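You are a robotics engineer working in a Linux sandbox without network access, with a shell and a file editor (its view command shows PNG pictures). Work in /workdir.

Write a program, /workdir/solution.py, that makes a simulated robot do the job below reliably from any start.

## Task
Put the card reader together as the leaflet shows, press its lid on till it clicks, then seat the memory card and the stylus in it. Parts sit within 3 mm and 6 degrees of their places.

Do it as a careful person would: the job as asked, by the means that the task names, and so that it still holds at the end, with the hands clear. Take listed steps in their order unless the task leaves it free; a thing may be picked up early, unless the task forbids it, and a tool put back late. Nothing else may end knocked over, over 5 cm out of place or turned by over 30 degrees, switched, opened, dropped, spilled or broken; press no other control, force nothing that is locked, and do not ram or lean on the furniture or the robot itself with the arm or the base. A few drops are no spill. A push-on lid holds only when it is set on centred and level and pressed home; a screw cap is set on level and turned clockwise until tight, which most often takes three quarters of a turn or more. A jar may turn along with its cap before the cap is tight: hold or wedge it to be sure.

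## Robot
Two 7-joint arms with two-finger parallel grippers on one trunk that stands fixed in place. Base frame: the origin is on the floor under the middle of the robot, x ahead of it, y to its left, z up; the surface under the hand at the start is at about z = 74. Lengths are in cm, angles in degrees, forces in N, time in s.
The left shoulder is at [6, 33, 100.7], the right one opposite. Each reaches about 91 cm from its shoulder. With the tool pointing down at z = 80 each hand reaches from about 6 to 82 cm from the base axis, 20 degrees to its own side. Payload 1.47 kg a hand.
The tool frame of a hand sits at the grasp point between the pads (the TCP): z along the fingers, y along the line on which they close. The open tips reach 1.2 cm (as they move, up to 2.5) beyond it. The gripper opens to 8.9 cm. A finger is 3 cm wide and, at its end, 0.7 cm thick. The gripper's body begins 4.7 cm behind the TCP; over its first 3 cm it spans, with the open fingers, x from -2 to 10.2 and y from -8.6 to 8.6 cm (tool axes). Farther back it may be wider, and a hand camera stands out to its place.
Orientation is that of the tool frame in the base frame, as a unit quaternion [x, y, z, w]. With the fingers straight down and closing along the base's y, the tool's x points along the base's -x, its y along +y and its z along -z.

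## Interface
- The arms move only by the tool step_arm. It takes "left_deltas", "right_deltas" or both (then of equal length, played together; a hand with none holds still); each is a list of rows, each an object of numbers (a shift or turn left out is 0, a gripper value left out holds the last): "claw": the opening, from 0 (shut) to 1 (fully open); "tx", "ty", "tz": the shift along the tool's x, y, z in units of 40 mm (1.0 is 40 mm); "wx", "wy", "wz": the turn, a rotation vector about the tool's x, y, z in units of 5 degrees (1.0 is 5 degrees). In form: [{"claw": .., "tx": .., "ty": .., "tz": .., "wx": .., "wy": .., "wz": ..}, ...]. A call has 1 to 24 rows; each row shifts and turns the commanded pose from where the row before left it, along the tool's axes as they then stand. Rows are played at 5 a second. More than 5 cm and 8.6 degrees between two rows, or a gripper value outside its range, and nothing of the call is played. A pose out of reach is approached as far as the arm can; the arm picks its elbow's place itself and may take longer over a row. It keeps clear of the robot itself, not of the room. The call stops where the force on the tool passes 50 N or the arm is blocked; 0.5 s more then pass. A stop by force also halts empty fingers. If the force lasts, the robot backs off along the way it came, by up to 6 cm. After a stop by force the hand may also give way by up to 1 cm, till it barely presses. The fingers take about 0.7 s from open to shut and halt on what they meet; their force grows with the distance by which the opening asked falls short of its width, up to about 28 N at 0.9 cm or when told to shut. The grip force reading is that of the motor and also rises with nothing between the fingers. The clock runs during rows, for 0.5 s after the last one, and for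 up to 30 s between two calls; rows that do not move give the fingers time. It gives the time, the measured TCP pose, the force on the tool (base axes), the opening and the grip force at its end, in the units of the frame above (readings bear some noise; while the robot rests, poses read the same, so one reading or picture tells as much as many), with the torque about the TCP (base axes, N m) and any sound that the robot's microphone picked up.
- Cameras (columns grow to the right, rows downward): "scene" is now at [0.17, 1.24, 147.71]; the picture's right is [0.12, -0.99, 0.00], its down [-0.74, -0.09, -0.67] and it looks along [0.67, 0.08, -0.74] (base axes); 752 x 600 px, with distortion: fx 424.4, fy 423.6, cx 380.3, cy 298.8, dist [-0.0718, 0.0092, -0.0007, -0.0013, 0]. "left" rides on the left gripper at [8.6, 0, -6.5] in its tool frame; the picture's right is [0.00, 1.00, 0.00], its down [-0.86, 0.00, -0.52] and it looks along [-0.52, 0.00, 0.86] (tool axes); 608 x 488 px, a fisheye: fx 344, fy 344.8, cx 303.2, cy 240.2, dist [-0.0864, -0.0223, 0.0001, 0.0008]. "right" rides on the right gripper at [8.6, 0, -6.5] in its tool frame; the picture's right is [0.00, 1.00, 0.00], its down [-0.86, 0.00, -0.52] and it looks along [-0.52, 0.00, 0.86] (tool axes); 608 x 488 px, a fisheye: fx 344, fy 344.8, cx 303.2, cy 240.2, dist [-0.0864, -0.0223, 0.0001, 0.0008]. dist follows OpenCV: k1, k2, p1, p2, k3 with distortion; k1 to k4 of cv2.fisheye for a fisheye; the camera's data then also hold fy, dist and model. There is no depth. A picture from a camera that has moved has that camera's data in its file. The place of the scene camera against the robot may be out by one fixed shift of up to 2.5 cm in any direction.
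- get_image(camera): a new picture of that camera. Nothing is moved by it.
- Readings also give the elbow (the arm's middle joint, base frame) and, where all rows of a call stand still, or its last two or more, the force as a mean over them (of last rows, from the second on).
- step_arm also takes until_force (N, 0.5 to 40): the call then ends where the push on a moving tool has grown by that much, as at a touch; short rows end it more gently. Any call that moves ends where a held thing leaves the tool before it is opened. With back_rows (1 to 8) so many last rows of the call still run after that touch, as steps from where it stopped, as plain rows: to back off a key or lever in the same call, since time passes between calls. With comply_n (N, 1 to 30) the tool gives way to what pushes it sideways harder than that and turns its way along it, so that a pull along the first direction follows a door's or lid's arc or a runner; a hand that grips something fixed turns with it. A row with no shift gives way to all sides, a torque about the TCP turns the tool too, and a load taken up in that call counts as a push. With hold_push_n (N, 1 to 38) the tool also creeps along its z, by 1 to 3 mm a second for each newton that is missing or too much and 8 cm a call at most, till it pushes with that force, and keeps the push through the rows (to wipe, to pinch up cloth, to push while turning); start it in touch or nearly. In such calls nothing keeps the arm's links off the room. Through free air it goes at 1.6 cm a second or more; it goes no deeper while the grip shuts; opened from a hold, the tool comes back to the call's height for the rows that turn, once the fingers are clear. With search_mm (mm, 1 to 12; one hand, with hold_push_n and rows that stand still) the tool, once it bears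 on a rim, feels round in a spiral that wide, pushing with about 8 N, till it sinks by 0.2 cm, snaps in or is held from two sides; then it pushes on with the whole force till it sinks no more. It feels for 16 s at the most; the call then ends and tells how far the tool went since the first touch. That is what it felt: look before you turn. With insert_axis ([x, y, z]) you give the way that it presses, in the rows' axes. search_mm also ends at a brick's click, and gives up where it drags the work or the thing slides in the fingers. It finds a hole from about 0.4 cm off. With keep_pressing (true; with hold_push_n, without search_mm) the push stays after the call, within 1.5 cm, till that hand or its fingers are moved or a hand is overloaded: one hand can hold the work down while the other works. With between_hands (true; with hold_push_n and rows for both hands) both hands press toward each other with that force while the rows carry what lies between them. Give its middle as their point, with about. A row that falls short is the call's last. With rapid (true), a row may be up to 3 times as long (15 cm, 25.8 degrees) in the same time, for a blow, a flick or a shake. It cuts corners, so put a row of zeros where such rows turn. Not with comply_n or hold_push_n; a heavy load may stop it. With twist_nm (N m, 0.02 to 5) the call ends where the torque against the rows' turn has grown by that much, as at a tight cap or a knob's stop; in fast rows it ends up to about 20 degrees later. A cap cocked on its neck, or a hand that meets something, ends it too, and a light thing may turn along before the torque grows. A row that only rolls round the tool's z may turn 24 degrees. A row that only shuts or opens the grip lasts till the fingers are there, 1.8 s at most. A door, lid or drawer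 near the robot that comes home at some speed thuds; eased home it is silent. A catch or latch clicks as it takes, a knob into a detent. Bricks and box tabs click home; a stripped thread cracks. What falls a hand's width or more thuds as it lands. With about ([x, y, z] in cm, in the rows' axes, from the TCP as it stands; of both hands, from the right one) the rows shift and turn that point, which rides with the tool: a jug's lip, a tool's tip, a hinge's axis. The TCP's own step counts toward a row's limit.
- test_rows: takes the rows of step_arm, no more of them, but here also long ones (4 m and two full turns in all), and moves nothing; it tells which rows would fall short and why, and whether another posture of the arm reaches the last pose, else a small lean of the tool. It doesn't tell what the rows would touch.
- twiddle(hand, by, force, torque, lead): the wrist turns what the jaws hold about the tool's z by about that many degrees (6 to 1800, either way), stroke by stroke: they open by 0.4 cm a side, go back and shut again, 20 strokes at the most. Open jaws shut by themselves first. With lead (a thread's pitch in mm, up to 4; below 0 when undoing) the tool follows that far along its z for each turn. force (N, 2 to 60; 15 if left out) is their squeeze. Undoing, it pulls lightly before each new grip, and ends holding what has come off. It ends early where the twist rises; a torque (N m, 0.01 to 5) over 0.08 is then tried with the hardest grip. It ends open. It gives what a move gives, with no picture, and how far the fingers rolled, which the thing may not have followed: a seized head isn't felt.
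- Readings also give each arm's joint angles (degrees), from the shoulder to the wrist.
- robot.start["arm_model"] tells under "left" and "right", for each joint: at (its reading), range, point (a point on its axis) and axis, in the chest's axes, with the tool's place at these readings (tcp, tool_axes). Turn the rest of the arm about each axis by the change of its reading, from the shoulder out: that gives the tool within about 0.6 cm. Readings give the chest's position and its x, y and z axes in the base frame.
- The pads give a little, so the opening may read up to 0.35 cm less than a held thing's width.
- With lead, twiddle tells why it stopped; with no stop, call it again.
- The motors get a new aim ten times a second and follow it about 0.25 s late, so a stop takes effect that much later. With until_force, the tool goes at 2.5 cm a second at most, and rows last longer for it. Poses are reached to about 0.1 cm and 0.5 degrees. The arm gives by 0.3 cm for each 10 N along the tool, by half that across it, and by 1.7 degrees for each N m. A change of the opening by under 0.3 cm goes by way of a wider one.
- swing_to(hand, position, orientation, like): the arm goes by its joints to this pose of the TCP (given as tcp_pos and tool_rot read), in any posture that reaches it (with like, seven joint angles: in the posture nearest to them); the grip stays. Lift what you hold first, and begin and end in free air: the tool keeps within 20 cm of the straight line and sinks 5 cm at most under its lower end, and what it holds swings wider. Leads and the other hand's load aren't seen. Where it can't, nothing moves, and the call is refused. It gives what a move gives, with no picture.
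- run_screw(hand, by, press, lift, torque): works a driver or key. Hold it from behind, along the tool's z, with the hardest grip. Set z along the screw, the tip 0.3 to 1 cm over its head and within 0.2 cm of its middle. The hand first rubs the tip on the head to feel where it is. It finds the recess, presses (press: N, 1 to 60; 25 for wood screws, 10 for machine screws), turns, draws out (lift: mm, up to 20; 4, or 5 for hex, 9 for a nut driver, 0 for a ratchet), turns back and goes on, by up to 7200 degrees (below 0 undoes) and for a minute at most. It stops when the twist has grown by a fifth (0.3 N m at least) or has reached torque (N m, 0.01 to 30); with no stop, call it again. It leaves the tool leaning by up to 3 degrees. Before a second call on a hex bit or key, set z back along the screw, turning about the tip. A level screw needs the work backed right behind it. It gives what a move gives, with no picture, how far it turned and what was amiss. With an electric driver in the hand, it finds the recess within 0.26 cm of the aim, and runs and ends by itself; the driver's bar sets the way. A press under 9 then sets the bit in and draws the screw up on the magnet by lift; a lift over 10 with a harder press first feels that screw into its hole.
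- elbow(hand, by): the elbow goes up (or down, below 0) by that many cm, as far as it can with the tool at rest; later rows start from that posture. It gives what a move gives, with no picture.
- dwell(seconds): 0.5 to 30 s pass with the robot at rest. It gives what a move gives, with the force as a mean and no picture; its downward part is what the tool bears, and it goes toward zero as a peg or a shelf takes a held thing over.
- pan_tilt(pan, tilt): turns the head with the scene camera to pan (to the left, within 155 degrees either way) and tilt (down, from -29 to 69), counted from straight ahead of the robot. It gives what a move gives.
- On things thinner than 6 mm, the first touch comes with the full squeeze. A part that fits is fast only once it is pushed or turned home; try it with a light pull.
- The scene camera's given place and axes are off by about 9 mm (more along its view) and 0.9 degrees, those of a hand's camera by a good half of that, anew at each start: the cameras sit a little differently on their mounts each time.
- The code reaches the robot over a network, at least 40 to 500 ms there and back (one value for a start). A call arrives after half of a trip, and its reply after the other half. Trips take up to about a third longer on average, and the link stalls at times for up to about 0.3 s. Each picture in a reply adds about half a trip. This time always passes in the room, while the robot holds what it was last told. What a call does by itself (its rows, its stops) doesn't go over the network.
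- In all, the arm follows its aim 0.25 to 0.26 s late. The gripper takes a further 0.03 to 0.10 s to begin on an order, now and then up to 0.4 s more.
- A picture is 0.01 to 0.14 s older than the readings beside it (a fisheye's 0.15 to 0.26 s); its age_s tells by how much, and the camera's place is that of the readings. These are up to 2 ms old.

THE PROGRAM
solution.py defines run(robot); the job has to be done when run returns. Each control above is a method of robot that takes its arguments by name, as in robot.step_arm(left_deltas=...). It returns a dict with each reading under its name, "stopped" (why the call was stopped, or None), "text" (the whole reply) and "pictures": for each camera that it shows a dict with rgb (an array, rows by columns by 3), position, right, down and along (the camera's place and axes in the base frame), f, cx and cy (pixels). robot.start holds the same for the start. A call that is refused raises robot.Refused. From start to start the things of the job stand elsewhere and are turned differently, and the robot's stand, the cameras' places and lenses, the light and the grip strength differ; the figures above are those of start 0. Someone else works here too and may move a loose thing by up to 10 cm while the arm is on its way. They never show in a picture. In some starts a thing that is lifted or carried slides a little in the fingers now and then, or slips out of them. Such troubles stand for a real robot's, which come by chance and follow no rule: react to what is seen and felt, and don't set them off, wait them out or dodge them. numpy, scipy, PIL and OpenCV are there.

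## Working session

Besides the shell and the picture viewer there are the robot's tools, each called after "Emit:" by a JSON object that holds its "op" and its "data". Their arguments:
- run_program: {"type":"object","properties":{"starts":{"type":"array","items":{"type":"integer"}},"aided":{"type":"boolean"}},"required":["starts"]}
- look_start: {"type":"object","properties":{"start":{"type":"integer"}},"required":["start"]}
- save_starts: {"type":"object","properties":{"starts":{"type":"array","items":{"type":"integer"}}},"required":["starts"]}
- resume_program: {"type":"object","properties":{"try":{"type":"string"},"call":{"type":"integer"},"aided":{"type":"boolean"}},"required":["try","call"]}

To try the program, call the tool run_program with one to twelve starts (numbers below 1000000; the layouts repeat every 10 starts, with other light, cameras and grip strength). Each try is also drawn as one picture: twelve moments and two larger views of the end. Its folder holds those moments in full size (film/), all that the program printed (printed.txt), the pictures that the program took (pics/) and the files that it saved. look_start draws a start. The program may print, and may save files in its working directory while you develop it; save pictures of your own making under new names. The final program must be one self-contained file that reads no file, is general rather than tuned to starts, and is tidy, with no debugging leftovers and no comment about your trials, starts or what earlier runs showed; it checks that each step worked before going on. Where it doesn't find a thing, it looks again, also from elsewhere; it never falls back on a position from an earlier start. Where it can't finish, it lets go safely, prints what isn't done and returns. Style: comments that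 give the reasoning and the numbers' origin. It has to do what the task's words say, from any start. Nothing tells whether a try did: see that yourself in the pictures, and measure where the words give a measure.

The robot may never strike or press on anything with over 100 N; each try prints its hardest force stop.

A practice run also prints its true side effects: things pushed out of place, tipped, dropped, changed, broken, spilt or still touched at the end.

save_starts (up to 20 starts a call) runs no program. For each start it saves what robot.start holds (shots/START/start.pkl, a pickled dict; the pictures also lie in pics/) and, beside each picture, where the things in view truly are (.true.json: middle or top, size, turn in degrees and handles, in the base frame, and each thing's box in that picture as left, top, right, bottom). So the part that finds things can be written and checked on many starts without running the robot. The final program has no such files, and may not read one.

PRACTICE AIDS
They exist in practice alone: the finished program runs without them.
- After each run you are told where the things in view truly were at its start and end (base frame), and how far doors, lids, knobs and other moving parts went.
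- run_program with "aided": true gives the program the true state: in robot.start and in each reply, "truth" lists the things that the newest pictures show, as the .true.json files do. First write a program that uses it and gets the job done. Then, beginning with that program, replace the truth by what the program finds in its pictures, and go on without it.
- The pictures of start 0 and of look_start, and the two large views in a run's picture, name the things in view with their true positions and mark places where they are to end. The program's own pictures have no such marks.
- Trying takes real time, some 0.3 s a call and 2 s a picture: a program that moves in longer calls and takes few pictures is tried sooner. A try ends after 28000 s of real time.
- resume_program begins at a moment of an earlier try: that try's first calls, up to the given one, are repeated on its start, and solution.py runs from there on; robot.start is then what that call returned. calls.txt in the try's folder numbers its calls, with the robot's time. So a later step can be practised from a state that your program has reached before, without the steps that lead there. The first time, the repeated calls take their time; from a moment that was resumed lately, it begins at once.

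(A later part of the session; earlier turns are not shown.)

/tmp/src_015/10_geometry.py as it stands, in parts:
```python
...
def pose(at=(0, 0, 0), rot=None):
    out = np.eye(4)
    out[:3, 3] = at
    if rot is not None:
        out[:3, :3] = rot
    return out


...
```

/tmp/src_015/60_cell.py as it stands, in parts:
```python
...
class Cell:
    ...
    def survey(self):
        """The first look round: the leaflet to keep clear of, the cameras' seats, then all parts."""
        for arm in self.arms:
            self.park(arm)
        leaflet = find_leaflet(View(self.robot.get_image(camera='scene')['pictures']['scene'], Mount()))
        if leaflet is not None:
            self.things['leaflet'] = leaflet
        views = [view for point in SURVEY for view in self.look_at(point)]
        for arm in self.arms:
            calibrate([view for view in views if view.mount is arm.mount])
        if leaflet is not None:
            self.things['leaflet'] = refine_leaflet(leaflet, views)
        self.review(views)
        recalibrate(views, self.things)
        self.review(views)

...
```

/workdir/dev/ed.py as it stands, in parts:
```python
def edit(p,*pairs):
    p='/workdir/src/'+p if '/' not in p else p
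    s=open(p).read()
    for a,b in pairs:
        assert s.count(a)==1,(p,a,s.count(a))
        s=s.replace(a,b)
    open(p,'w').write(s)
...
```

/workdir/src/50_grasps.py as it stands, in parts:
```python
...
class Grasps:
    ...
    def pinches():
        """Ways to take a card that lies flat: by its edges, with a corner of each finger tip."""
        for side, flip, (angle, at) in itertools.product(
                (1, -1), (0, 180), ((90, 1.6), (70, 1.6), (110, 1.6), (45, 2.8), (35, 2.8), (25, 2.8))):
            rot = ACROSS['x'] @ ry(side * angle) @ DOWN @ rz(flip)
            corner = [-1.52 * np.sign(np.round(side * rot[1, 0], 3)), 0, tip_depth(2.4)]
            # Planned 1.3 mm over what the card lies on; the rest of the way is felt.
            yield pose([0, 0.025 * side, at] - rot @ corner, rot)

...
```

```bash
cd /workdir && cat src/35_finding.py
```

```text
# ---------------------------------------------------------------------------
# Finding things: blobs of the right colour say where, edges say how it lies.
# ---------------------------------------------------------------------------
FLAT = [3, 3, 0.01, 0.01, 0.01, 20]  # slack of a thing that rests on the table
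ROUND = ('sleeve', 'button', 'pipe')
REVERSIBLE = ('sleeve', 'pipe')  # both ends are alike
HOLDERS = ('stand', 'rack', 'cradle', 'card holder')
# A right fit finds 0.5 to 0.9 of its edges, down to 0.3 under glare; a wrong one 0.1 to 0.35.
SURE, SEEN, GLIMPSED = 0.6, 0.42, 0.3

# Hue (degrees), saturation and brightness against the table, with a margin round
# what the parts show in light and shade.
LOOKS = {
    'battery': ((195, 240), (0.28, 1), (0.3, 9)),
    'board': ((95, 145), (0.17, 1), (0.3, 1.3)),
    'pipe': ((136, 165), (0.2, 1), (0.4, 9)),
    'button': ((-15, 9), (0.42, 1), (0.4, 9)),
    'sleeve': ((29, 60), (0.25, 1), (0.3, 9)),
    'card': ((31, 60), (0.3, 1), (0.4, 9)),
    'stylus': ((-60, 300), (0, 0.45), (0, 0.42)),
    'lid': ((-60, 300), (0, 0.16), (1.27, 9)),
    'shell': ((-60, 300), (0, 0.2), (0.3, 0.8)),
    **dict.fromkeys(HOLDERS, ((9, 28), (0.3, 1), (0.25, 9))),
}

# The ways a thing can come to rest on the table, the likeliest first.
RESTS = {name: [np.eye(3)] for name in SHAPES}
RESTS.update({name: [np.eye(3), ry(90)] for name in ROUND})
RESTS['button'] += [rx(180)]
RESTS['battery'] += [rx(90), ry(90), rx(180)]
RESTS['card'] = [rx(-90), ry(90), rx(90), ry(-90)]
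RESTS['stylus'] = [rx(90), rx(180), rx(-90)]
# Turns that leave a part the same, as far as the leaflet shows.
SYMMETRIES = {name: [np.eye(4)] for name in SHAPES}
SYMMETRIES.update({name: [pose(rot=rz(a)) for a in range(0, 360, 15)] for name in ROUND})
SYMMETRIES['battery'] = [np.eye(4), pose(rot=rz(180))]
# Ways to stand that need something to lean on.
PROPPED = {'card': [np.eye(3)], 'stylus': [np.eye(3)] + [rx(90) @ rz(a) for a in (45, 90, 135)]}


def resting(name, rot, xy):
    """The pose in which a thing, so turned, rests on the table with its middle at xy."""
    shape = SHAPES[name]
    centre = rot @ shape.centre
    return pose([xy[0] - centre[0], xy[1] - centre[1], TABLE - (shape.corners @ rot[2]).min()], rot)


def centre_of(name, p):
    return apply(p, SHAPES[name].centre)


def end_over_end(name, p):
    return p @ pose(2 * SHAPES[name].centre, rx(180))


def laid_flat(name, p):
    """The pose at rest on the table that is within the error of measurement of p, or None."""
    rot, centre = p[:3, :3], centre_of(name, p)
    if name in ROUND and abs(rot[2, 2]) < 0.5:  # on its side, any side is as good as another
        rot = rot @ rz(heading(-rot[2]))
    for rest, turn in itertools.product(RESTS[name], SYMMETRIES[name]):
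        top = rot @ turn[:3, :3] @ rest[2]
        flat = resting(name, least_turn(top, UP) @ rot, centre)
        tolerance = max(6, 18 / SHAPES[name].radius)  # for small things, 3 mm at their ends
        if angle_between(top, UP) < tolerance and centre[2] - centre_of(name, flat)[2] < 0.3:
            return flat
    return None


def scene_of(things, without=()):
    return [(SHAPES[name], p) for name, p in things.items() if name not in without]


def within_work_area(points):
    """Ahead of the robot, and not much beyond the reach of its hands."""
    x, y = points[..., 0], points[..., 1]
    return (x > 25) & (np.abs(y) < 58) & (np.hypot(x, y) < 95)


def grid(reach_x, reach_y, step):
    x, y = (np.arange(-round(r / step), round(r / step) + 1) * step for r in (reach_x, reach_y))
    return np.stack(np.meshgrid(x, y, [0.0]), -1).reshape(-1, 3)


def shift_scores(view, shape, p, shifts, others=(), gap=2.0):
    """For each shift of a pose, the share of the shape's edges that the picture bears out."""
    outline = Outline(view, shape, p, others, most=110)
    if len(outline.points) < 10:
        return np.zeros(len(shifts))
    uv = view.project(apply(p, outline.points) + shifts[:, None])
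    step = (view.sample(uv + gap * outline.across, view.tones)
            - view.sample(uv - gap * outline.across, view.tones))
    share = outline.response(step) / (0.1 + 0.5 * outline.expected)
    return (np.clip(share, -0.3, 1) * view.inside(uv)).mean(1)


def best_pose(views, shape, poses, shifts, others=(), gap=2.0, toll=0.0):
    """The best score among all these poses and shifts, and that pose.

    toll is taken off the score for each cm from the first pose, which wins a near tie so.
    """
    best = (-np.inf, None)
    for p in poses:
        scores = np.mean([shift_scores(v, shape, p, shifts, others, gap) for v in views], 0)
        swing = norm(apply(p, shape.corners) - apply(poses[0], shape.corners), 1).max()
        scores -= toll * (norm(shifts, 1) + swing)
        if scores.max() > best[0]:
            best = (scores.max(), shifted(p, shifts[scores.argmax()]))
    return best


def blobs(view, name, things):
    """Patches of a thing's colour that no known thing explains: place and area (cm2) of each."""
    hue, saturation, value = cv2.split(cv2.cvtColor(cv2.blur(view.image, (2, 2)), cv2.COLOR_RGB2HSV))
    if name == 'shell':  # grey on grey: it is only darker than the table right beside it
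        around = cv2.medianBlur(np.clip(100 * value, 1, 255).astype(np.uint8), 121)
        value = 100 * value / around
    mask = np.ones(hue.shape, bool)
    for channel, (low, high) in zip(((hue + 60) % 360 - 60, saturation, value), LOOKS[name]):
        mask &= (channel >= low) & (channel <= high)
    uv = np.argwhere(mask)[:, ::-1].astype(float)
    uv = uv[view.inside(uv, 8)]
    uv = uv[within_work_area(view.on_level(uv, TABLE + 1))]
    known = [n for n in things if n != name]
    _, expected, which = look_through(view, scene_of(things, [name]) + view.hand, view.rays(uv))
    fresh = which < 0
    if name not in HOLDERS + ('shell',):
        # A part may lie in front of a known thing, where the colour is more like the part's.
        seen = view.tones[uv[:, 1].astype(int), uv[:, 0].astype(int)]
        own = tones(0.8 * np.array(SHAPES[name].solids[-(name == 'stylus')].colour))
        odd = [norm((seen - tone) * [0.5, 1, 1], 1) for tone in (own, np.nan_to_num(tones(expected)))]
        fresh |= (odd[0] < odd[1]) & np.isin(which, [i for i, n in enumerate(known) if n != 'leaflet'])
    u, v = uv[fresh].astype(int).T
    mask = np.zeros(hue.shape, np.uint8)
    mask[v, u] = 1
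    mask = cv2.morphologyEx(mask, cv2.MORPH_CLOSE, np.ones((9, 9) if name == 'shell' else (3, 3)))
    mask = cv2.morphologyEx(mask, cv2.MORPH_OPEN, np.ones((5, 5) if name == 'stylus' else (3, 3)))
    _, _, stats, middles = cv2.connectedComponentsWithStats(mask)
    found = []
    for area, uv in zip(stats[1:, cv2.CC_STAT_AREA], middles[1:]):
        at = view.on_level(uv, TABLE + 1)
        found.append((uv, area * (norm(at - view.camera[:3, 3]) / view.focal[0]) ** 2))
    return found


def sharpest(views, point, things, name, count=3):
    """The views that see a point from nearest, with nothing but low things in the way."""
    def distance(view):
        to = point - view.camera[:3, 3]
        around = unit(to + grid(1, 1, 1) * min(SHAPES[name].radius, 3))
        tall = [(SHAPES[n], p) for n, p in things.items() if n in ('leaflet', 'stand') and n != name]
        hidden = look_through(view, tall + view.hand, around)[0] < norm(to) - 1
        hidden |= ~view.inside(view.project(view.camera[:3, 3] + around), 10)
        return norm(to) * (1 + 2 * hidden.mean()) if hidden.mean() < 0.7 else np.inf

    ranked = sorted((distance(v), i) for i, v in enumerate(views))
    return [views[i] for d, i in ranked[:count] if d < 1.8 * ranked[0][0]]


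def measure(name, p, views, things, reaches=(5, 3, 2, 1.5)):
    """Fits a thing freely; if it turns out to rest on the table, again as resting on it."""
    shape, others = SHAPES[name], scene_of(things, [name])
    guess = Guess(shape, p, [1, 1, 0.5, 8, 8, 10] if len(views) > 1 else [1, 1, 0.1, 2, 2, 10])
    fit([guess], views, reaches, others)
    in_shell = name in SEATS and 'shell' in things and (
        np.abs(apply(inverse(things['shell']), guess.centre)[:2]) < [4.5, 2.5]).all()
    if not in_shell and laid_flat(name, guess.pose) is not None:
        flat = Guess(shape, laid_flat(name, guess.pose), FLAT)
        fit([flat], views, reaches[1:], others)
        if flat.agreement > 0.85 * guess.agreement or flat.centre[2] > guess.centre[2] + 0.1:
            guess = flat
    sunk = TABLE - apply(guess.pose, shape.corners)[:, 2].min()
    guess.agreement *= np.clip(1.3 - sunk, 0, 1)  # by more than 3 mm, that can't be so
    return guess


def measure_with_marks(name, p, views, things, reaches=(5, 3, 2, 1.5)):
    """Measures a thing and puts it the right way round."""
    guess = measure(name, p, views, things, reaches)
    p = right_way_round(name, guess.pose, views, scene_of(things, [name]))
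    if name == 'card' and not np.allclose(p, guess.pose):  # the label's edges are part of its fit
        return measure(name, p, views, things, reaches)
    guess.pose = p
    return guess


def right_way_round(name, p, views, others):
    """Of two poses with the same outline, the one that the marks on the part bear out."""
    if name in REVERSIBLE:
        return p if p[2, 2] >= 0 else end_over_end(name, p)
    test = {'battery': with_print_on_top, 'button': with_bore_at_foot, 'card': with_label_in_front,
            'stylus': with_screws_behind}
    return test[name](p, views, others) if name in test else p


def in_plain_sight(view, points, others):
    """Which of these points nothing hides from a view, apart from the thing that they are on."""
    to = points - view.camera[:3, 3]
    clear = look_through(view, others + view.hand, unit(to))[0] > norm(to, 1)
    return clear & view.inside(view.project(points))


def with_print_on_top(p, views, others):
    """The battery's pose, turned over unless the pictures bear out its white print on top."""
    vote, other = 0.0, end_over_end('battery', p)
    for view, (q, sign) in itertools.product(views, ((p, 1), (other, -1))):
        face = apply(q, grid(0.6, 0.9, 0.06) + 1.8 * UP)
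        facing = unit(view.camera[:3, 3] - face.mean(0)) @ q[:3, 2]
        if facing > 0.35 and in_plain_sight(view, face[::26], others).all():
            yellow = view.sample(view.project(face)[None], view.tones)[..., 2]
            vote += sign * facing * (np.percentile(yellow, 95) - np.median(yellow) - 0.15)
    return p if vote >= -0.03 else other


def with_screws_behind(p, views, others):
    """The stylus's pose, turned round if the two screws in its head show on the other face."""
    x, z = np.meshgrid(np.linspace(-1, 1, 41), np.linspace(5.75, 6.75, 21))
    screws = np.hypot(np.abs(x) - 0.7, z - 6.45) < 0.24
    vote = 0.0
    for view, side in itertools.product(views, (1, -1)):
        face = apply(p, np.stack([x, np.full_like(x, side), z], -1))
        to = view.camera[:3, 3] - face[10, 20]
        facing = side * unit(to) @ p[:3, 1]
        if facing > 0.6 and norm(to) < 27 and in_plain_sight(view, face[::5, ::5].reshape(-1, 3), others).all():
            light = np.log(view.sample(view.project(face)).mean(-1) + 0.05)
            light -= np.median(light, 0)  # takes out the seam, which runs up the face
            marks = (cv2.GaussianBlur(light, (0, 0), 1) - cv2.GaussianBlur(light, (0, 0), 4)) ** 2
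            # Screws stand out against the rest of the face by a factor of 3 to 9, grain by under 2.
            ratio = np.sqrt(marks[screws].mean() / (np.median(marks) + 1e-4))
            vote += side * facing * np.log(ratio / 2.1)
    return p if vote > -0.3 else p @ pose(rot=rz(180))


def with_bore_at_foot(p, views, others):
    """The button's pose, reversed if its bore, or the seam 5.5 mm from that end, shows at the other."""
    def unevenness(q):
        end = apply(q, grid(0.27, 0.27, 0.045) + 2.2 * UP)
        light = [view.sample(view.project(end)[None])[..., 0] for view in views
                 if unit(view.camera[:3, 3] - q[:3, 3]) @ q[:3, 2] > 0.5
                 and in_plain_sight(view, end[::6], others).all()]
        return min((patch.std() / patch.mean() for patch in light), default=0)

    def seam(q):
        strength = []
        for view in views:
            eye = apply(inverse(q), view.camera[:3, 3])
            around = np.radians(heading(eye) + np.linspace(-45, 45, 19))
            z, around = np.meshgrid(np.linspace(0.3, 0.8, 21), around, indexing='ij')
            points = apply(q, np.stack([0.64 * np.cos(around), 0.64 * np.sin(around), z], -1))
            seen = in_plain_sight(view, points[10], others)
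            if seen.mean() > 0.5:
                light = view.sample(view.project(points))[:, seen, 0]
                # A line 1 mm darker or lighter than both its sides, within 1.5 mm of its place.
                ridge = 2 * light[4:-4] - light[:-8] - light[8:]
                strength.append(np.abs(ridge / light[4:-4]).mean(1).max() / norm(eye))
        return sum(strength)

    other = end_over_end('button', p)
    if abs(p[2, 2]) < 0.7:
        return other if seam(other) > 1.1 * seam(p) else p
    upright, upside_down = sorted((p, other), key=lambda q: -q[2, 2])
    # The plain end is even within 3 %; with the bore in it, it varies by about 10 %.
    return upside_down if unevenness(upright) > 0.065 else upright


def with_label_in_front(p, views, others):
    """The card's pose, turned so that its label is at the top in front and its contacts at the foot behind."""
    x, z = np.meshgrid(np.linspace(-0.85, 0.85, 35), np.linspace(0.25, 0.6, 4))

    def merit(q):
        total = 0.0
        for view in views:
            facing = unit(view.camera[:3, 3] - centre_of('card', q)) @ q[:3, 1]
            ends = [apply(q, np.stack([x, np.full_like(x, 0.1 * np.sign(facing)), h], -1))
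                    for h in (z, 3.2 - z)]
            seen = [in_plain_sight(view, end[:, ::4].reshape(-1, 3), others).mean() for end in ends]
            foot, top = (view.sample(view.project(end)) for end in ends)
            if facing < -0.2 and seen[1] > 0.9:
                # The share of yellow is about 0.7 on the bare card and 0.1 on the label.
                total -= facing * (0.4 - np.median(tones(top)[..., 2]))
            elif facing > 0.5 and min(seen) > 0.9:
                stripes = [np.diff(tones(end)[..., 0], axis=1).std() for end in (foot, top)]
                total += facing * 0.1 * np.clip(np.log(stripes[0] / stripes[1]), -1, 1)
        return total

    # Where the pictures tell nothing, it stays as it was, or at least the same end up.
    turns = [p, p @ pose(rot=rz(180))]
    turns += [end_over_end('card', q) for q in turns]
    return turns[np.argmax([merit(q) + bonus for q, bonus in zip(turns, (0.03, 0.02, 0, 0))])]


def identify(name, view, uv, views, things):
    """The best fit of a thing to a blob, over all the ways in which it may lie there."""
    shape, others = SHAPES[name], scene_of(things, [name])
    eye = view.camera[:3, 3]
    views = sharpest(views, view.on_level(uv, TABLE + 1), things, name)
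    leeway = 0.25 + 0.35 * shape.radius
    starts = []
    # Of two rests with the same outline, one will do: the marks tell them apart afterwards.
    for rest in RESTS[name][:{'stylus': 2, 'battery': 3, 'button': 2, 'card': 2}.get(name)] + PROPPED.get(name, []):
        # Turn in steps that move the thing's ends by half a centimetre.
        yaws = np.arange(0, 360, min(30, np.degrees(0.5 / shape.radius)))
        if name in HOLDERS or name == 'battery' or name in ROUND:
            yaws = yaws[yaws < (1 if name in ROUND and abs(rest[2, 2]) > 0.5 else 180)]
        # The stylus's blob is its head.
        mark = [0, 0, 5.7] if name == 'stylus' else shape.centre
        poses = [resting(name, rz(yaw) @ rest, [0, 0]) for yaw in yaws]
        poses = [shifted(p, view.on_level(uv, apply(p, mark)[2]) - apply(p, mark)) for p in poses]
        starts.append(best_pose([view], shape, poses, grid(leeway, leeway, 0.22), others))
    fits = []
    for score, p in starts:
        if score < 0.75 * max(s for s, _ in starts) or not views:
            continue
        if name not in HOLDERS:
            # It may lie on something: try it higher up along the line of sight, and tipped.
            ray = eye - centre_of(name, p)
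            p = best_pose(views, shape, [p], np.arange(0, 4, 0.15)[:, None] * ray / ray[2], others)[1]
            p = climb(name, p, views, others)
        fits.append(measure_with_marks(name, p, views, things))
    return max(fits, key=lambda g: g.agreement, default=None)


def climb(name, p, views, others):
    """Tips and shifts a pose step by step, for as long as the pictures bear it out better."""
    turns = np.radians(np.vstack([grid(11, 11, 11), 11 * UP, -11 * UP]))
    nearby = np.vstack([grid(0.4, 0.4, 0.2) + [0, 0, z] for z in (-0.25, 0, 0.25, 0.5)])
    best = -np.inf
    for _ in range(5):
        score, q = best_pose(views, SHAPES[name], [nudged(p, np.r_[0, 0, 0, turn], centre_of(name, p))
                                                   for turn in turns], nearby, others)
        if score < best + 0.01:
            break
        best, p = score, q
    return p


# Area in cm2 of each thing's blob as the hands see it from above and aslant.
AREAS = {'battery': 8, 'board': 14, 'pipe': 2.3, 'button': 3, 'sleeve': 2.6, 'card': 3, 'stylus': 7,
         'lid': 55, 'shell': 45, 'stand': 30, 'rack': 28, 'card holder': 10, 'cradle': 15}


def find(name, views, things):
    """Looks for a thing all over these views. Returns its best fit, or None."""
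    if name == 'card' and 'card holder' in things:  # the likeliest place first
        p = with_label_in_front(raised(things['card holder'], 0.4), views, scene_of(things, [name]))
        near = sharpest(views, centre_of(name, p), things, name)
        guess = measure(name, p, near, things) if near else None
        if guess and guess.agreement > 0.52:
            return guess
    leads = []
    for view in views:
        for uv, area in blobs(view, name, things):
            odd = abs(np.log(area / AREAS[name]))
            if odd < 1.5:
                distance = norm(view.on_level(uv, TABLE + 1) - view.camera[:3, 3])
                leads.append((odd + distance / 20, view, uv))
    fits, tried = [], []
    for _, view, uv in sorted(leads, key=lambda lead: lead[0]):
        at = view.on_level(uv, TABLE + 1)
        if len(tried) < 6 and sum(norm(at - other) < 3 for other in tried) < 2:
            tried.append(at)
            guess = identify(name, view, uv, views, things)
            if guess is not None and guess.agreement > GLIMPSED:
                fits.append(guess)
                if guess.agreement > (0.7 if name in ROUND else 0.52):
                    break
    return max(fits, key=lambda g: g.agreement, default=None)


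def find_leaflet(view):
    """The leaflet's pose from the scene picture; it stands behind the parts, facing the robot."""
    # Its print, up to 30 pixels wide here, is painted over so that only the outline is left.
    view.show(cv2.morphologyEx(cv2.blur(view.image, (3, 3)), cv2.MORPH_CLOSE, np.ones((31, 31))))
    shape, poses = SHAPES['leaflet'], [pose([80, 0, TABLE], rz(yaw)) for yaw in range(-144, -30, 6)]
    p = best_pose([view], shape, poses, grid(30, 44, 2.0), gap=7)[1]
    # The camera's height may be 3 cm out, so the sheet's size tells its distance better than its foot.
    shifts = np.vstack([grid(14, 6, 0.8) + z * UP for z in np.arange(-4, 4.1, 0.8)])
    score, p = best_pose([view], shape, [p @ pose(rot=rz(a)) for a in range(-6, 7, 2)], shifts, gap=3)
    return raised(p, TABLE - p[2, 3]) if score > 0.3 else None


def refine_leaflet(p, views):
    """The scene camera's place may be 2.5 cm out; the hands' pictures tell better."""
    shape, guesses = SHAPES['leaflet'], []
    for turn in range(-8, 9, 2):
        start = best_pose(views, shape, [p @ pose(rot=rz(turn))], grid(7, 7, 0.4), gap=4, toll=0.003)[1]
        guesses.append(Guess(shape, start, FLAT))
        fit(guesses[-1:], views, (10, 6, 3, 2), most=200)
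    return max(guesses, key=lambda guess: guess.agreement).pose
```

```bash
cd /workdir && cat dev/debug.py dev/inject.py dev/cfg.py dev/build.sh dev/ed.py dev/t8.py dev/t32.py dev/t39.py dev/logs.py dev/stats.py
```

```text
# ======================= development only =======================
import pickle, traceback, time
np.set_printoptions(precision=2, suppress=True, linewidth=170)
LOG, JOB, _print = [], [], print
OUT = open('notes.txt', 'w')
def note(*a):
    s = ' '.join(str(x) for x in a); LOG.append(('note', s)); OUT.write('[%d] %s\n' % (JOB[0].robot.n if JOB else 0, s)); OUT.flush()
def print(*a):
    _print(*a); note('!!', *a)
def pstr(p): return '%s y%.1f t%.1f' % (p[:3, 3], heading(p[:3, 0]), angle_between(p[:3, 2], UP))
def dstr(a, b):
    d = inverse(a) @ b
    return 'mm%s deg%s' % (np.round(10 * d[:3, 3], 1), np.round(turn_vector(d[:3, :3]), 1))
class Tap:
    def __init__(s, robot): s.r = robot; s.start = robot.start; s.Refused = robot.Refused; s.n = 0; s.truth = {}
    def __getattr__(s, k):
        f = getattr(s.r, k)
        def call(**kw):
            r = f(**kw); s.n += 1
            for t in r.get('truth') or []: s.truth[t['name']] = t
            LOG.append(('call', s.n, k, {a: (b if not a.endswith('deltas') else len(b)) for a, b in kw.items()}, {a: b for a, b in r.items() if a != 'pictures'}))
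            odd = [l for l in r['text'].split('\n') if ('out of reach' in l or not l.startswith(('time_s', 'left', 'right', 'chest', 'head pan', 'stopped', 'age_s'))) and l.strip()]
            if k in ('elbow', 'swing_to'): note('   ', k, kw['hand'], r[kw['hand'] + '_joint angles'])
            if odd and k != 'get_image': note('   TEXT', odd)
            opt = {a: b for a, b in kw.items() if a in ('until_force', 'hold_push_n', 'search_mm')}
            if r.get('stopped') or 'hold_push_n' in opt:
                side = 'left' if 'left_deltas' in kw else 'right'
                note('   stop', opt, np.array(r[side + '_tcp_pos']), 'F', r[side + '_wrist_force'], 'w', r[side + '_grip_width'], (r.get('stopped') or '').split(';')[0].replace('the force on the tool changed by as much as was asked', 'touch'))
            return r
        return call
_look = Arm.look
def look(s):
    v = _look(s); v.n = s.robot.n; v.side = s.side
    pic = dict(rgb=cv2.imencode('.png', v.rgb)[1], given=v.given, tool=v.tool, error=v.mount.error, focal=v.focal, middle=v.middle, dist=v.dist, n=v.n, side=v.side,
               hand=[(float(np.abs(s.corners[:, 1]).max()), p) for s, p in v.hand[::2]])
    LOG.append(('view', pic, {k: p.copy() for k, p in JOB[0].things.items()}, s.load, list(JOB[0].seated), set(JOB[0].lost)))
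    return v
Arm.look = look
def dump(): pickle.dump(LOG, open('log.pkl', 'wb'))
def watch(cls, name, before=None, after=None):
    f = getattr(cls, name)
    def g(s, *a, **k):
        if before: before(s, *a, **k)
        t = time.process_time(); r = f(s, *a, **k); s.dt = time.process_time() - t
        if after: after(s, r, *a, **k)
        return r
    setattr(cls, name, g)
def truth(s, n):
    t = next((t for k, t in s.robot.truth.items() if n in k), None)
    return t and 'TRUE %s y%s t%s' % (t['centre'], t['yaw'], t.get('tilt'))
def _things(s):
    note('things', '; '.join('%s %s' % (n, pstr(p)) for n, p in s.things.items() if n in STEPS))
    note('   lost', s.lost, 'cpu %.0f' % s.dt)
watch(Job, 'survey', None, lambda s, r: (_things(s), note('mounts', *[np.r_[a.mount.error[:3, 3], turn_vector(a.mount.error[:3, :3])] for a in s.arms])))
watch(Job, 'advance', lambda s, n: note('== advance', n, 'lost', s.lost, 't %.0f' % s.arms[0].reply['time_s']))
watch(Job, 'search', lambda s, n: note('search', n), lambda s, r, n: note('  found', pstr(s.things[n]), centre_of(n, s.things[n]), truth(s, n), 'cpu %.0f' % s.dt))
watch(Job, 'plan', None, lambda s, r, n, direct=True, without=(): note('plan', n, without or '', None if r is None else (r.arm.side, 'w%.2f' % r.width, 'cost %.1f' % r.cost, 'final' * r.final, 'tilt %.0f->%.0f' % (angle_between((r.start @ r.grasp)[:3, 2], -UP), angle_between((r.goal @ r.grasp)[:3, 2], -UP)), 'goal ' + pstr(r.goal)), 'cpu %.0f' % s.dt))
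watch(Job, 'pick', None, lambda s, r, n, m: note('picked', n, pstr(s.things[n]), 'w %.2f' % m.arm.opening, 'vs plan', dstr(inverse(m.grasp), m.arm.load[1])))
def _pre_sight(s, arm): s.was = (arm.load[1].copy(), s.things['shell'].copy())
watch(Job, 'sight', _pre_sight, lambda s, r, arm: note(' sight held', dstr(s.was[0], arm.load[1]), 'reader', dstr(s.was[1], s.things['shell']), 'home', (r @ s.target(arm))[:3, 3]))
watch(Job, 'insert', None, lambda s, r, arm, g: note(' inserted at', arm.tcp[:3, 3]))
watch(Job, 'set_down', None, lambda s, r, arm, g: note('set down; goal', pstr(g), 'lost', s.lost))
watch(Job, 'inspect', None, lambda s, r, n, arm: note('inspect', n, r, np.array(s.misfit(n)), 'lost', s.lost, 'seated', s.seated))
watch(Job, 'press_lid', None, lambda s, r, arm: note('pressed lid', arm.clicks))
watch(Job, 'beside', None, lambda s, r, arm, home: note(' beside', (inverse(home) @ r)[:3, 3], 'cpu %.1f' % s.dt))
watch(Job, 'watch', None, lambda s, r, h, tool, pt, *more: note(' watcher', s.other(h).aim[:3, 3] - pt, 'tool y', tool[:3, 1], 'twist %.0f %.0f' % (h.twist, s.other(h).twist)))
watch(Job, 'make_room', lambda s, n, d: note('make room', n, d))
watch(Job, 'unload', lambda s, arm: note('unload'))
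_fit = fit
def fit(guesses, views, *a, **k):
    r = _fit(guesses, views, *a, **k)
    import sys
    who = sys._getframe(1).f_code.co_name
    if who in ('sight', 'inspect', 'inspect_lid', 'set_down'):
        names = {id(v): k for k, v in SHAPES.items()}
        note('  fit', who, ' '.join('%s %.2f/%d' % (names[id(g.shape)], g.agreement, g.in_sight) for g in guesses))
    return r
_init = Job.__init__
def _new(s, robot): JOB.append(s); _init(s, robot)
Job.__init__ = _new
_run = run
def run(robot):
    t = time.time()
    try: (globals().get('experiment') or _run)(Tap(robot))
    except Exception: print(traceback.format_exc())
    finally: _print('calls', JOB[0].robot.n, 'real %.0f' % (time.time() - t), 'cpu %.0f' % time.process_time()); dump()

# ---- development only: lets go of a carried part, to practise the recovery
import os
_getattr = Tap.__getattr__
def _inject(s, k):
    f = _getattr(s, k)
    if 'todo' not in s.__dict__:
        s.rng = np.random.default_rng(int(abs(s.start['left_tcp_pos'][0] * 1e4 + s.start['right_tcp_pos'][1] * 100)) + SEED)
        s.todo = {n: c for n, c in DROPS.items() if s.rng.random() < CHANCE}; s.due = None; s.now = 0.0; s.had = None
    def call(**kw):
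        arm = next((a for a in JOB[0].arms if a.load), None) if JOB and hasattr(JOB[0], 'arms') else None
        if arm is None: s.due = s.had = None
        elif s.had is None:
            s.had = arm.load[0]
            if s.todo.get(s.had): s.due = s.now + s.rng.uniform(*WINDOW)
        key = arm and arm.side + '_deltas'
        if s.due is not None and k == 'step_arm' and s.due < s.now + 0.2 * len(next(v for a, v in kw.items() if a.endswith('deltas'))) + 0.5:
            wide = min((arm.width + 0.6) / FULL_OPENING, 1)
            rows = kw.get(key, [])
            cut = int(np.clip((s.due - s.now) / 0.2, 0, len(rows)))
            rows = rows[:cut] + [dict(r, claw=wide) for r in (rows[cut:] + [{}] * 3)[:3]]
            opt = {a: b for a, b in kw.items() if a == 'until_force'}
            for i in range(0, len(rows), 24): r = f(**{key: rows[i:i + 24]}, **opt)
            f(**{key: [dict(claw=wide)] * 3})
            r = dict(f(**{key: [dict(claw=0.0)] * 5}))
            note('!! INJECTED', s.had, 'at', np.array(r[arm.side + '_tcp_pos']), 'from reader', np.array(r[arm.side + '_tcp_pos']) - JOB[0].things['shell'][:3, 3], 'w', r[arm.side + '_grip_width'])
            s.todo[s.had] -= 1; s.due = None
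            if key not in kw: r = dict(f(**{next(a for a in kw if a.endswith('deltas')): [{}]}))
            r['stopped'] = 'injected: the held thing left the tool'
        else: r = f(**kw)
        s.now = r.get('time_s', s.now)
        return r
    return call
Tap.__getattr__ = _inject
SEED, CHANCE, WINDOW = 2, 1.0, (2, 8)
DROPS = {'card': 2}
#!/bin/bash
cd /workdir; cat src/*.py "$@" > solution.py; python -c "import solution" && rm -rf __pycache__
def edit(p,*pairs):
    p='/workdir/src/'+p if '/' not in p else p
    s=open(p).read()
    for a,b in pairs:
        assert s.count(a)==1,(p,a,s.count(a))
        s=s.replace(a,b)
    open(p,'w').write(s)
def between(p,a,b,new):
    p='/workdir/src/'+p if '/' not in p else p
    s=open(p).read();assert s.count(a)==1,(a,s.count(a));i=s.index(a);j=s.index(b,i+1) if b else len(s)
    open(p,'w').write(s[:i]+new+s[j:])
from tools import *
class A:
    def __init__(s,side): s.side=side;s.sign=1 if side=='left' else -1;s.shoulder=np.array([6,33*s.sign,100.7]);s.load=None
def fake(things,seated=()):
    j=Job.__new__(Job);j.arms=[A('left'),A('right')];j.things=dict(things);j.lost=set();j.seated=list(seated);return j
def show(n,r): print('  ',n, None if r is None else (r.arm.side, 'w%.2f' % r.width, 'cost %.1f' % r.cost, 'final' * r.final, 'tilt %.0f->%.0f' % (angle_between((r.start@r.grasp)[:3, 2], -UP), angle_between((r.goal @ r.grasp)[:3, 2], -UP)), 'grasp',r.grasp[:3,3].round(2),'tool x,y at goal',(r.goal@r.grasp)[:2,0].round(1),(r.goal@r.grasp)[:2,1].round(1)))
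if __name__=='__main__':
  for s in map(int,sys.argv[1].split(',')):
    j=fake(pickle.load(open(f'dev/things{s}.pkl','rb')));print('==',s)
    for n in STEPS:
        for k in range(5):
            t0=time.time()
            d,near=(j.neighbours(n)+[(np.inf,None)])[0]
            m=None if n=='shell' and d<.1 else j.plan(n);w=n
            if m is None and d<6: w=near;m=j.plan(near,False)
            show(n+('' if w==n else ' aside '+w),m)
            if m is None: break
            j.things[w]=m.goal
            if w==n and m.final: break
        if n!='shell': j.things[n]=j.seat(n)
        j.seated.append(n)
from logs import *
from t8 import fake,show
for run in sys.argv[1].split(','):
    V,C=load(run);keys=sorted(V)
    v=next(V[k] for k in keys if 'shell' in V[k].things);th=dict(v.things)
    print(run,'leaflet',pstr(th['leaflet']),'stylus',pstr(th['stylus']), 'in leaflet frame',apply(inverse(th['leaflet']),apply(th['stylus'],[[0,0,0],[0,0,6.9]])))
    for k in keys:
        e=C[k][4].get('truth') or []
        t=[x for x in e if x['name']=='leaflet']
        if t: print('  true',t[0]);break
    j=fake(th);j.failed=[]
    j.things['shell']=pose([46,0,74]);j.seated=['shell']
    for n in STEPS[1:8]: j.things[n]=j.seat(n);j.seated.append(n)
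    show('stylus',j.plan('stylus'))
    show('no leaflet',j.plan('stylus',True,['leaflet']))
from logs import *
run,side=sys.argv[1],sys.argv[2];V,C=load(run);sh=np.array([6,33*(1 if side=='left' else -1),100.7]);last=None
for n in range(int(sys.argv[3]),int(sys.argv[4])+1):
    c=C[n];r=c[4]
    if side+'_tcp_pos' not in r: continue
    J=np.array(r[side+'_joint angles'])
    if last is not None and np.abs(J-last).max()<2: continue
    last=J;p=tcp_of(c,side);y,l=yaw_and_lean(p)
    print(n,c[2][:5],p[:3,3].round(0),'yaw %.0f'%y,'z',p[:3,2].round(2),J.round(0),'model',np.round(posture(sh,p)),'elbow',np.round(r[side+'_elbow']))
from tools import *
def load(run):
    L=pickle.load(open(f'/workdir/runs/{run}/log.pkl','rb'));V={};C={};last=None
    class Lazy(dict):
        def __getitem__(s,n):
            e=dict.__getitem__(s,n)
            if isinstance(e,View): return e
            d=e[1];g=d['given']
            v=View(dict(rgb=cv2.imdecode(d['rgb'],1),right=g[:3,0],down=g[:3,1],along=g[:3,2],position=g[:3,3],f=d['focal'][0],fy=d['focal'][1],cx=d['middle'][0],cy=d['middle'][1],dist=d['dist'],model='fisheye'),Mount(d['error']))
            v.tool=d['tool'];v.side=d['side'];v.n=d['n'];v.things=e[2];v.load=e[3];v.hand=[]
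            if len(e)>4: v.seated,v.lost=e[4],e[5]
            for y,p in d['hand']:
                o=round(2*(y-1.42),2);v.hand+=[(finger_shape(o),p),(knuckle_shape(o),p)]
            v.truth={NAMES.get(t['name'],t['name']):t for t in C[n][4].get('truth') or []}
            s[n]=v;return v
    V=Lazy()
    for e in L:
        if e[0]=='view': dict.__setitem__(V,e[1]['n'],e)
        elif e[0]=='call': C[e[1]]=e
    return V,C
def raw(v): return np.ascontiguousarray(v.rgb[::-1,::-1,::-1])
def tcp_of(c,side): r=c[4];return pose(r[side+'_tcp_pos'],Rotation.from_quat(r[side+'_tool_rot']).as_matrix())
def dstr(a, b):
    d = inverse(a) @ b
    return 'mm%s deg%s' % (np.round(10 * d[:3, 3], 1), np.round(turn_vector(d[:3, :3]), 1))
def label(im,t): cv2.putText(im,str(t),(4,16),0,.55,(0,0,255),2);return im
import sys,glob,re
for pat in sys.argv[1:]:
  for d in sorted(glob.glob(f'/workdir/runs/{pat}*')):
    try: L=open(d+'/notes.txt').read().split('\n')
    except OSError: continue
    out=[];cur=None;s=''
    for l in L:
        m=re.search(r'fit sight (\w+)',l)
        if m:
            if cur!=m[1]:
                if cur: out.append(cur+':'+s+'?')
                cur=m[1];s=''
            s+='S'
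        elif cur and "stop {'until_force': 3" in l: s+='t'
        elif cur and "stop {'until_force': 8" in l: s+='p'
        elif cur and 'search_mm' in l: s+='@'
        elif cur and 'inserted at' in l:
            if s not in('St','S'): out.append(cur+':'+s)
            cur=None
        elif '!!' in l and 'put together' not in l:
            if cur: out.append(cur+':'+s+'?');cur=None
            t=l.split('!!')[1].strip();out.append('['+(t.split(':')[0]+' DROP' if 'left the' in t else t[:60])+']')
        elif re.search(r'inspect \w+ False',l): out.append('<'+l.split('] ')[1][8:60]+'>')
    print(d.split('/')[-1],' '.join(out))
```

```bash
cd /workdir/dev && python - <<'E'
from ed import *
edit('50_grasps.py',("(1, -1), (0, 180), ((90, 1.6), (70, 1.6), (110, 1.6), (45, 2.8), (35, 2.8), (25, 2.8))):","(1, -1), (0, 180), ((70, 1.6), (110, 1.6), (45, 2.8), (35, 2.8), (25, 2.8))):"))
edit('60_cell.py',("""        if leaflet is not None:
            self.things['leaflet'] = leaflet
""","""        if leaflet is not None:  # this camera sets it up to 4.5 cm too far back
            self.things['leaflet'] = leaflet @ pose([0, -3.5, 0])
"""))
E
cd /workdir; dev/build.sh dev/debug.py; cat dev/tools.py; ls runs/016_start7 runs/016_start7/film | head -40; grep -v '^\[2[0-9]\]    ' runs/016_start7/notes.txt | cut -c1-190 | tail -30; cat dev/z3.py
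```

```text
import sys,glob,pickle,json,time
sys.path.insert(0,'/workdir/dev')
for f in sorted(glob.glob('/workdir/src/*.py')): exec(compile(open(f).read(),f,'exec'))
from vis import pic,sheet,gam
np.set_printoptions(precision=3,suppress=True,linewidth=160)
def overlay(view,items,t,half,n=520,g=.8,others=(),asp=.75,color=True):
    """zoom on t with the outlines of (shape,pose) items"""
    c=view.project(np.array(t,float)); d=norm(np.array(t)-view.camera[:3,3]); hp=half/d*view.focal[0]
    s=n/2/hp; M=np.array([[-s,0,n/2+s*c[0]],[0,-s,n*asp/2+s*c[1]]])
    if not view.fisheye: M=np.array([[s,0,n/2-s*c[0]],[0,s,n*asp/2-s*c[1]]])
    im=gam(cv2.warpAffine(np.ascontiguousarray(view.rgb[...,::-1]),M,(n,int(n*asp)),flags=cv2.INTER_CUBIC),g).copy()
    for k,(sh,p) in enumerate(items):
        o=Outline(view,sh,p,others=list(others)+[x for j,x in enumerate(items) if j!=k],most=5000)
        off,w=o.match(p,2)
        for uv,a,b in zip(view.project(apply(p,o.points)),off,w):
            q=M@np.r_[uv,1]
            cv2.circle(im,(int(q[0]*16),int(q[1]*16)),14,(0,255,255) if (b>.3 and abs(a)<.7) else (255,0,255),-1,cv2.LINE_AA,4)
    return im
def ortho(view,p,z,w,h,s=80,g=.8,c=(0,0),grid=1.):
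    u,v=np.meshgrid((np.arange(int(w*s))+.5)/s-w/2+c[0],c[1]+h/2-(np.arange(int(h*s))+.5)/s)
    m=view.project(apply(p,np.stack([u,v,0*u+z],-1))).astype(np.float32)
    im=gam(cv2.remap(view.rgb,m[...,0],m[...,1],cv2.INTER_CUBIC)[...,::-1],g).copy()
    for x in np.arange(-20,20,grid):
        for y in np.arange(-20,20,grid):
            cv2.drawMarker(im,(int((x-c[0]+w/2)*s),int((h/2-y+c[1])*s)),(0,255,255) if abs(x)+abs(y)>1e-6 else (0,0,255),cv2.MARKER_CROSS,5)
    return im
def merr(m): return np.r_[m.error[:3,3],turn_vector(m.error[:3,:3])]
def pstr(p): return '%s yaw %.2f tilt %.2f'%(p[:3,3],heading(p[:3,0]),angle_between(p[:3,2],UP))
def refine(build,P,free,items,reach=2,iters=4,prior=.1):
    """items: list of (views,pose). Fits the dims in dict P (keys free), poses fixed."""
    P=dict(P);P0=dict(P)
    def edges(sh): return np.concatenate([q.edges for s in sh.solids for q in [s]+s.cuts])
    for it in range(iters):
        sh=build(**P);E0=edges(sh)
        dE=[(edges(build(**{**P,k:P[k]+1e-3}))-E0)/1e-3 for k in free]
        H=np.eye(len(free))/prior**2;b=np.array([P0[k]-P[k] for k in free])/prior**2
        for views,p in items:
            for v in views:
                o=Outline(v,sh,p,most=5000);off,w=o.match(p,reach);w=w/(1+(off/(.35*reach))**2)
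                e=sh.edge[o.index];s=sh.share[o.index][:,None];uv=v.project(apply(p,o.points))
                J=np.stack([((v.project(apply(p,o.points+1e-3*(d[e,0]*(1-s)+d[e,1]*s)))-uv)*o.across).sum(1)/1e-3 for d in dE],1)
                H+=J.T@(J*w[:,None]);b+=J.T@(w*off)
        for k,x in zip(free,np.linalg.solve(H,b)): P[k]=float(P[k]+x)
    return P
def show(P): print(', '.join('%s=%.3f'%kv for kv in P.items()))
def pair(v): return v
FLAT=[3,3,.001,.01,.01,20]; FREE=[3,3,3,20,20,20]
def nominal(s,c):
    d=pickle.load(open(f'/workdir/shots/{s}/start.pkl','rb'))
    v=View(d['pictures'][c],Mount()); T=pose(d[c+'_tcp_pos'],Rotation.from_quat(d[c+'_tool_rot']).as_matrix())
    return pose((inverse(T)@v.given)[:3,3],ry(-31.05)@rz(90))
def _box(x0,x1,y0,y1,z0,z1): return prism(rect(x0,x1,min(y0,y1),max(y0,y1)),z0,z1,(.1,.1,.1))
def fing0(w):
    t=2.46-5.5+np.sqrt(5.5**2-(w/2-.9)**2);h=w/2;out=[]
    for s in(-1,1):
        out+=[_box(-1.52,1.52,s*(h+.16),s*(h+.74),t-3.55,t),prism(oblong(3.72,2.96,.2),0,.14,(.1,.1,.1),place=pose([0,s*(h+(.02 if s>0 else .16)),t-1.82],np.array([[0,1,0],[0,0,1],[1,0,0.]]))),_box(-.75,.75,s*(h+.74),s*(h+1.42),t-3.5,t-.96)]
    return Shape(out)
def calib0(pics,ws,N):
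    m=Mount();V=[View(p,m) for p in pics]
    # dark silhouette search for a first shift
    G=[Guess(fing0(w),v.given@inverse(N),[.001]*3+[.001]*3) for v,w in zip(V,ws)]
    for reach in (40,30,20,12,8,4,2,2):
        m0=m.error.copy()
        for v,g in zip(V,G): fit([g],[v],(reach,),mounts=[m])
    print('calib',merr(m),[round(g.agreement,2) for g in G]);return m
NAMES={'reader shell':'shell','circuit board':'board','battery pack':'battery','brass sleeve':'sleeve','red button':'button','light pipe':'pipe','memory card':'card','reader stylus tool':'stylus','reader lid':'lid','leaflet':'leaflet'}
def truth_of(L):
    T={}
    for r in L.values():
        for t in r.get('truth') or []: T[NAMES.get(t['name'],t['name'])]=t
    return T
def survey_views(s,run='005'):
    M=pickle.load(open('/workdir/dev/mounts005.pkl','rb'))
    L=pickle.load(open(f'/workdir/runs/{run}_start{s}/log.pkl','rb'));V=[]
    for c in('left','right'):
        m=Mount();m.error=M[s,c];N=inverse(nominal(s,c))
        for i in range(4):
            v=View(pic(L[c+str(i)]),m);T=v.given@N;v.hand=[(finger_shape(8.88),T),(knuckle_shape(8.88),T)];V.append(v)
    return V,View(pic(L['scene']),Mount()),truth_of(L)
runs/016_start7:
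calls.txt
film
film.png
log.pkl
notes.txt
pics
printed.txt
solution.py

runs/016_start7/film:
00_0s.png
01_25s.png
02_93s.png
03_122s.png
04_164s.png
05_217s.png
06_307s.png
07_390s.png
08_486s.png
09_607s.png
10_858s.png
11_987s.png
[351] plan stylus ['card'] None cpu 0
[351] !! stylus: there is no way to get hold of the stylus
[355] == advance stylus lost {'stylus'} t 886
[355] search stylus
[361]   found [ 83.96 -21.45  75.01] y28.3 t90.0 [ 85.6  -24.49  75.01] TRUE [85.6, -24.5, 75.0] y28.0 t90 cpu 8
[361] == advance stylus lost set() t 886
[361] plan stylus  None cpu 0
[361] make room stylus True
[361] plan stylus ['card'] None cpu 0
[361] !! stylus: there is no way to get hold of the stylus
[365] == advance stylus lost {'stylus'} t 910
[365] search stylus
[371]   found [ 83.95 -21.44  75.01] y28.4 t90.0 [ 85.59 -24.48  75.01] TRUE [85.6, -24.5, 75.0] y28.0 t90 cpu 9
[371] == advance stylus lost set() t 910
[371] plan stylus  None cpu 0
[371] make room stylus True
[371] plan stylus ['card'] None cpu 0
[371] !! stylus: there is no way to get hold of the stylus
[375] == advance stylus lost {'stylus'} t 934
[375] search stylus
[381]   found [ 83.96 -21.42  75.01] y28.2 t90.0 [ 85.6  -24.46  75.01] TRUE [85.6, -24.5, 75.0] y28.0 t90 cpu 12
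[381] == advance stylus lost set() t 934
[381] plan stylus  None cpu 0
[381] make room stylus True
[381] plan stylus ['card'] None cpu 0
[381] !! stylus: there is no way to get hold of the stylus
[385] == advance stylus lost {'stylus'} t 961
[385] search stylus
[391]   found [ 83.95 -21.44  75.01] y28.5 t90.0 [ 85.6  -24.47  75.01] TRUE [85.6, -24.5, 75.0] y28.0 t90 cpu 9
[392] !! Not in place: stylus
# plain zooms on a point: z3.py RUN n1,n2 half x,y,z
from logs import *
V,C=load(sys.argv[1]);half=float(sys.argv[3]);ims=[]
ns=[n for part in sys.argv[2].split(',') for n in (range(int(part.split('-')[0]),int(part.split('-')[-1])+1)) if n in V]
for n in ns:
    v=V[n]
    c=np.array(list(map(float,sys.argv[4].split(',')))) if ',' in sys.argv[4] else np.array(v.truth[sys.argv[4]]['centre'] if sys.argv[4] in v.truth else centre_of(sys.argv[4],v.things[sys.argv[4]]))
    if not v.inside(v.project(c)): continue
    ims.append(label(overlay(v,[],c,half,n=400,g=.8),n))
print(ns);sheet(ims[:16],4,'/tmp/a.png')
```

Emit:
{"op": "look_start", "data": {"start": 7}}

```text
time_s: 0.0
left_tcp_pos: [40.91, 21.65, 106.52]
left_tool_rot: [-0.001, 1.0, 0.0, 0.0]
left_wrist_force: [-0.4, 0.8, -0.5]
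left_ft_torque: [-0.01, -0.03, 0.0]
left_grip_width: 8.86
left_finger_force: 0.1
left_joint angles: [65.6, -28.8, -37.1, 121.7, -17.0, 82.4, -145.5]
left_elbow: [4.69, 43.68, 128.43]
right_tcp_pos: [40.62, -22.13, 104.29]
right_tool_rot: [0.0, 1.0, 0.0, 0.0]
right_wrist_force: [-0.5, -0.1, -0.3]
right_ft_torque: [-0.01, 0.03, -0.02]
right_grip_width: 8.88
right_finger_force: 0.1
right_joint angles: [78.0, -36.4, -46.0, 125.3, -25.5, 82.5, -138.3]
right_elbow: [6.8, -47.92, 126.68]
chest position: [-0.01, -0.01, 100.69]
chest axes: [[1.0, 0.0004, 0.0], [-0.0004, 1.0, 0.0], [0.0, 0.0, 1.0]]
head pan, tilt: [6.5, 52.8]
pictures: runs/018_start7/pics/000_scene.png, runs/018_start7/pics/000_right.png, runs/018_start7/pics/000_left.png
```

View /workdir/runs/018_start7/pics/000_scene.png

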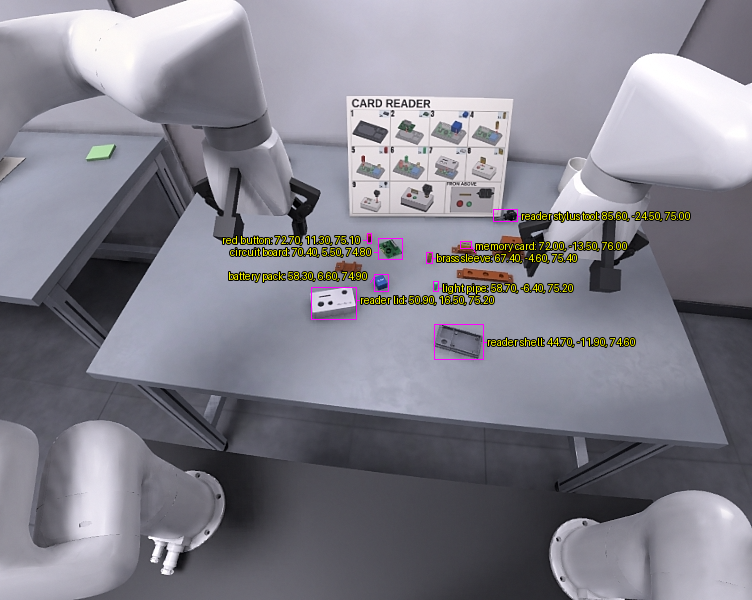

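```bash
cd /workdir && export OMP_NUM_THREADS=1 && python dev/z3.py 016_start7 355-371 9 85.6,-24.5,75 && python dev/t32.py 016_start7,011_start7
```

```text
[357, 359, 361, 367, 369, 371]
016_start7 leaflet [83.677 -3.148 74.   ] yaw -82.58 tilt 0.00 stylus [ 84.088 -21.36   75.007] yaw 27.16 tilt 90.00 in leaflet frame [[18.113 -1.943  1.007]
 [24.607  0.388  1.007]]
  true {'name': 'leaflet', 'centre': [93.2, -1.8, 87.3], 'size': [42.0, 19.3, 26.5], 'yaw': -83.0, 'tilt': 0, 'foot_top_z': [74.0, 100.5]}
   stylus None
   no leaflet ('right', 'w6.90', 'cost 13.7', '', 'tilt 30->30', 'grasp', array([-0.07,  1.71,  3.45]), 'tool x,y at goal', array([ 0.4, -0.8]), array([-0.9, -0.5]))
011_start7 leaflet [84.4 -3.1 74. ] yaw -80.00 tilt 0.00 stylus [ 84.054 -21.373  75.007] yaw 27.24 tilt 90.00 in leaflet frame [[17.935 -3.514  1.007]
 [24.525 -1.469  1.007]]
  true {'name': 'leaflet', 'centre': [93.2, -1.8, 87.3], 'size': [42.0, 19.3, 26.5], 'yaw': -83.0, 'tilt': 0, 'foot_top_z': [74.0, 100.5]}
   stylus ('right', 'w6.90', 'cost 13.7', '', 'tilt 30->30', 'grasp', array([-0.07,  1.71,  3.45]), 'tool x,y at goal', array([ 0.4, -0.8]), array([-0.9, -0.5]))
   no leaflet ('right', 'w6.90', 'cost 13.7', '', 'tilt 30->30', 'grasp', array([-0.07,  1.71,  3.45]), 'tool x,y at goal', array([ 0.4, -0.8]), array([-0.9, -0.5]))
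```

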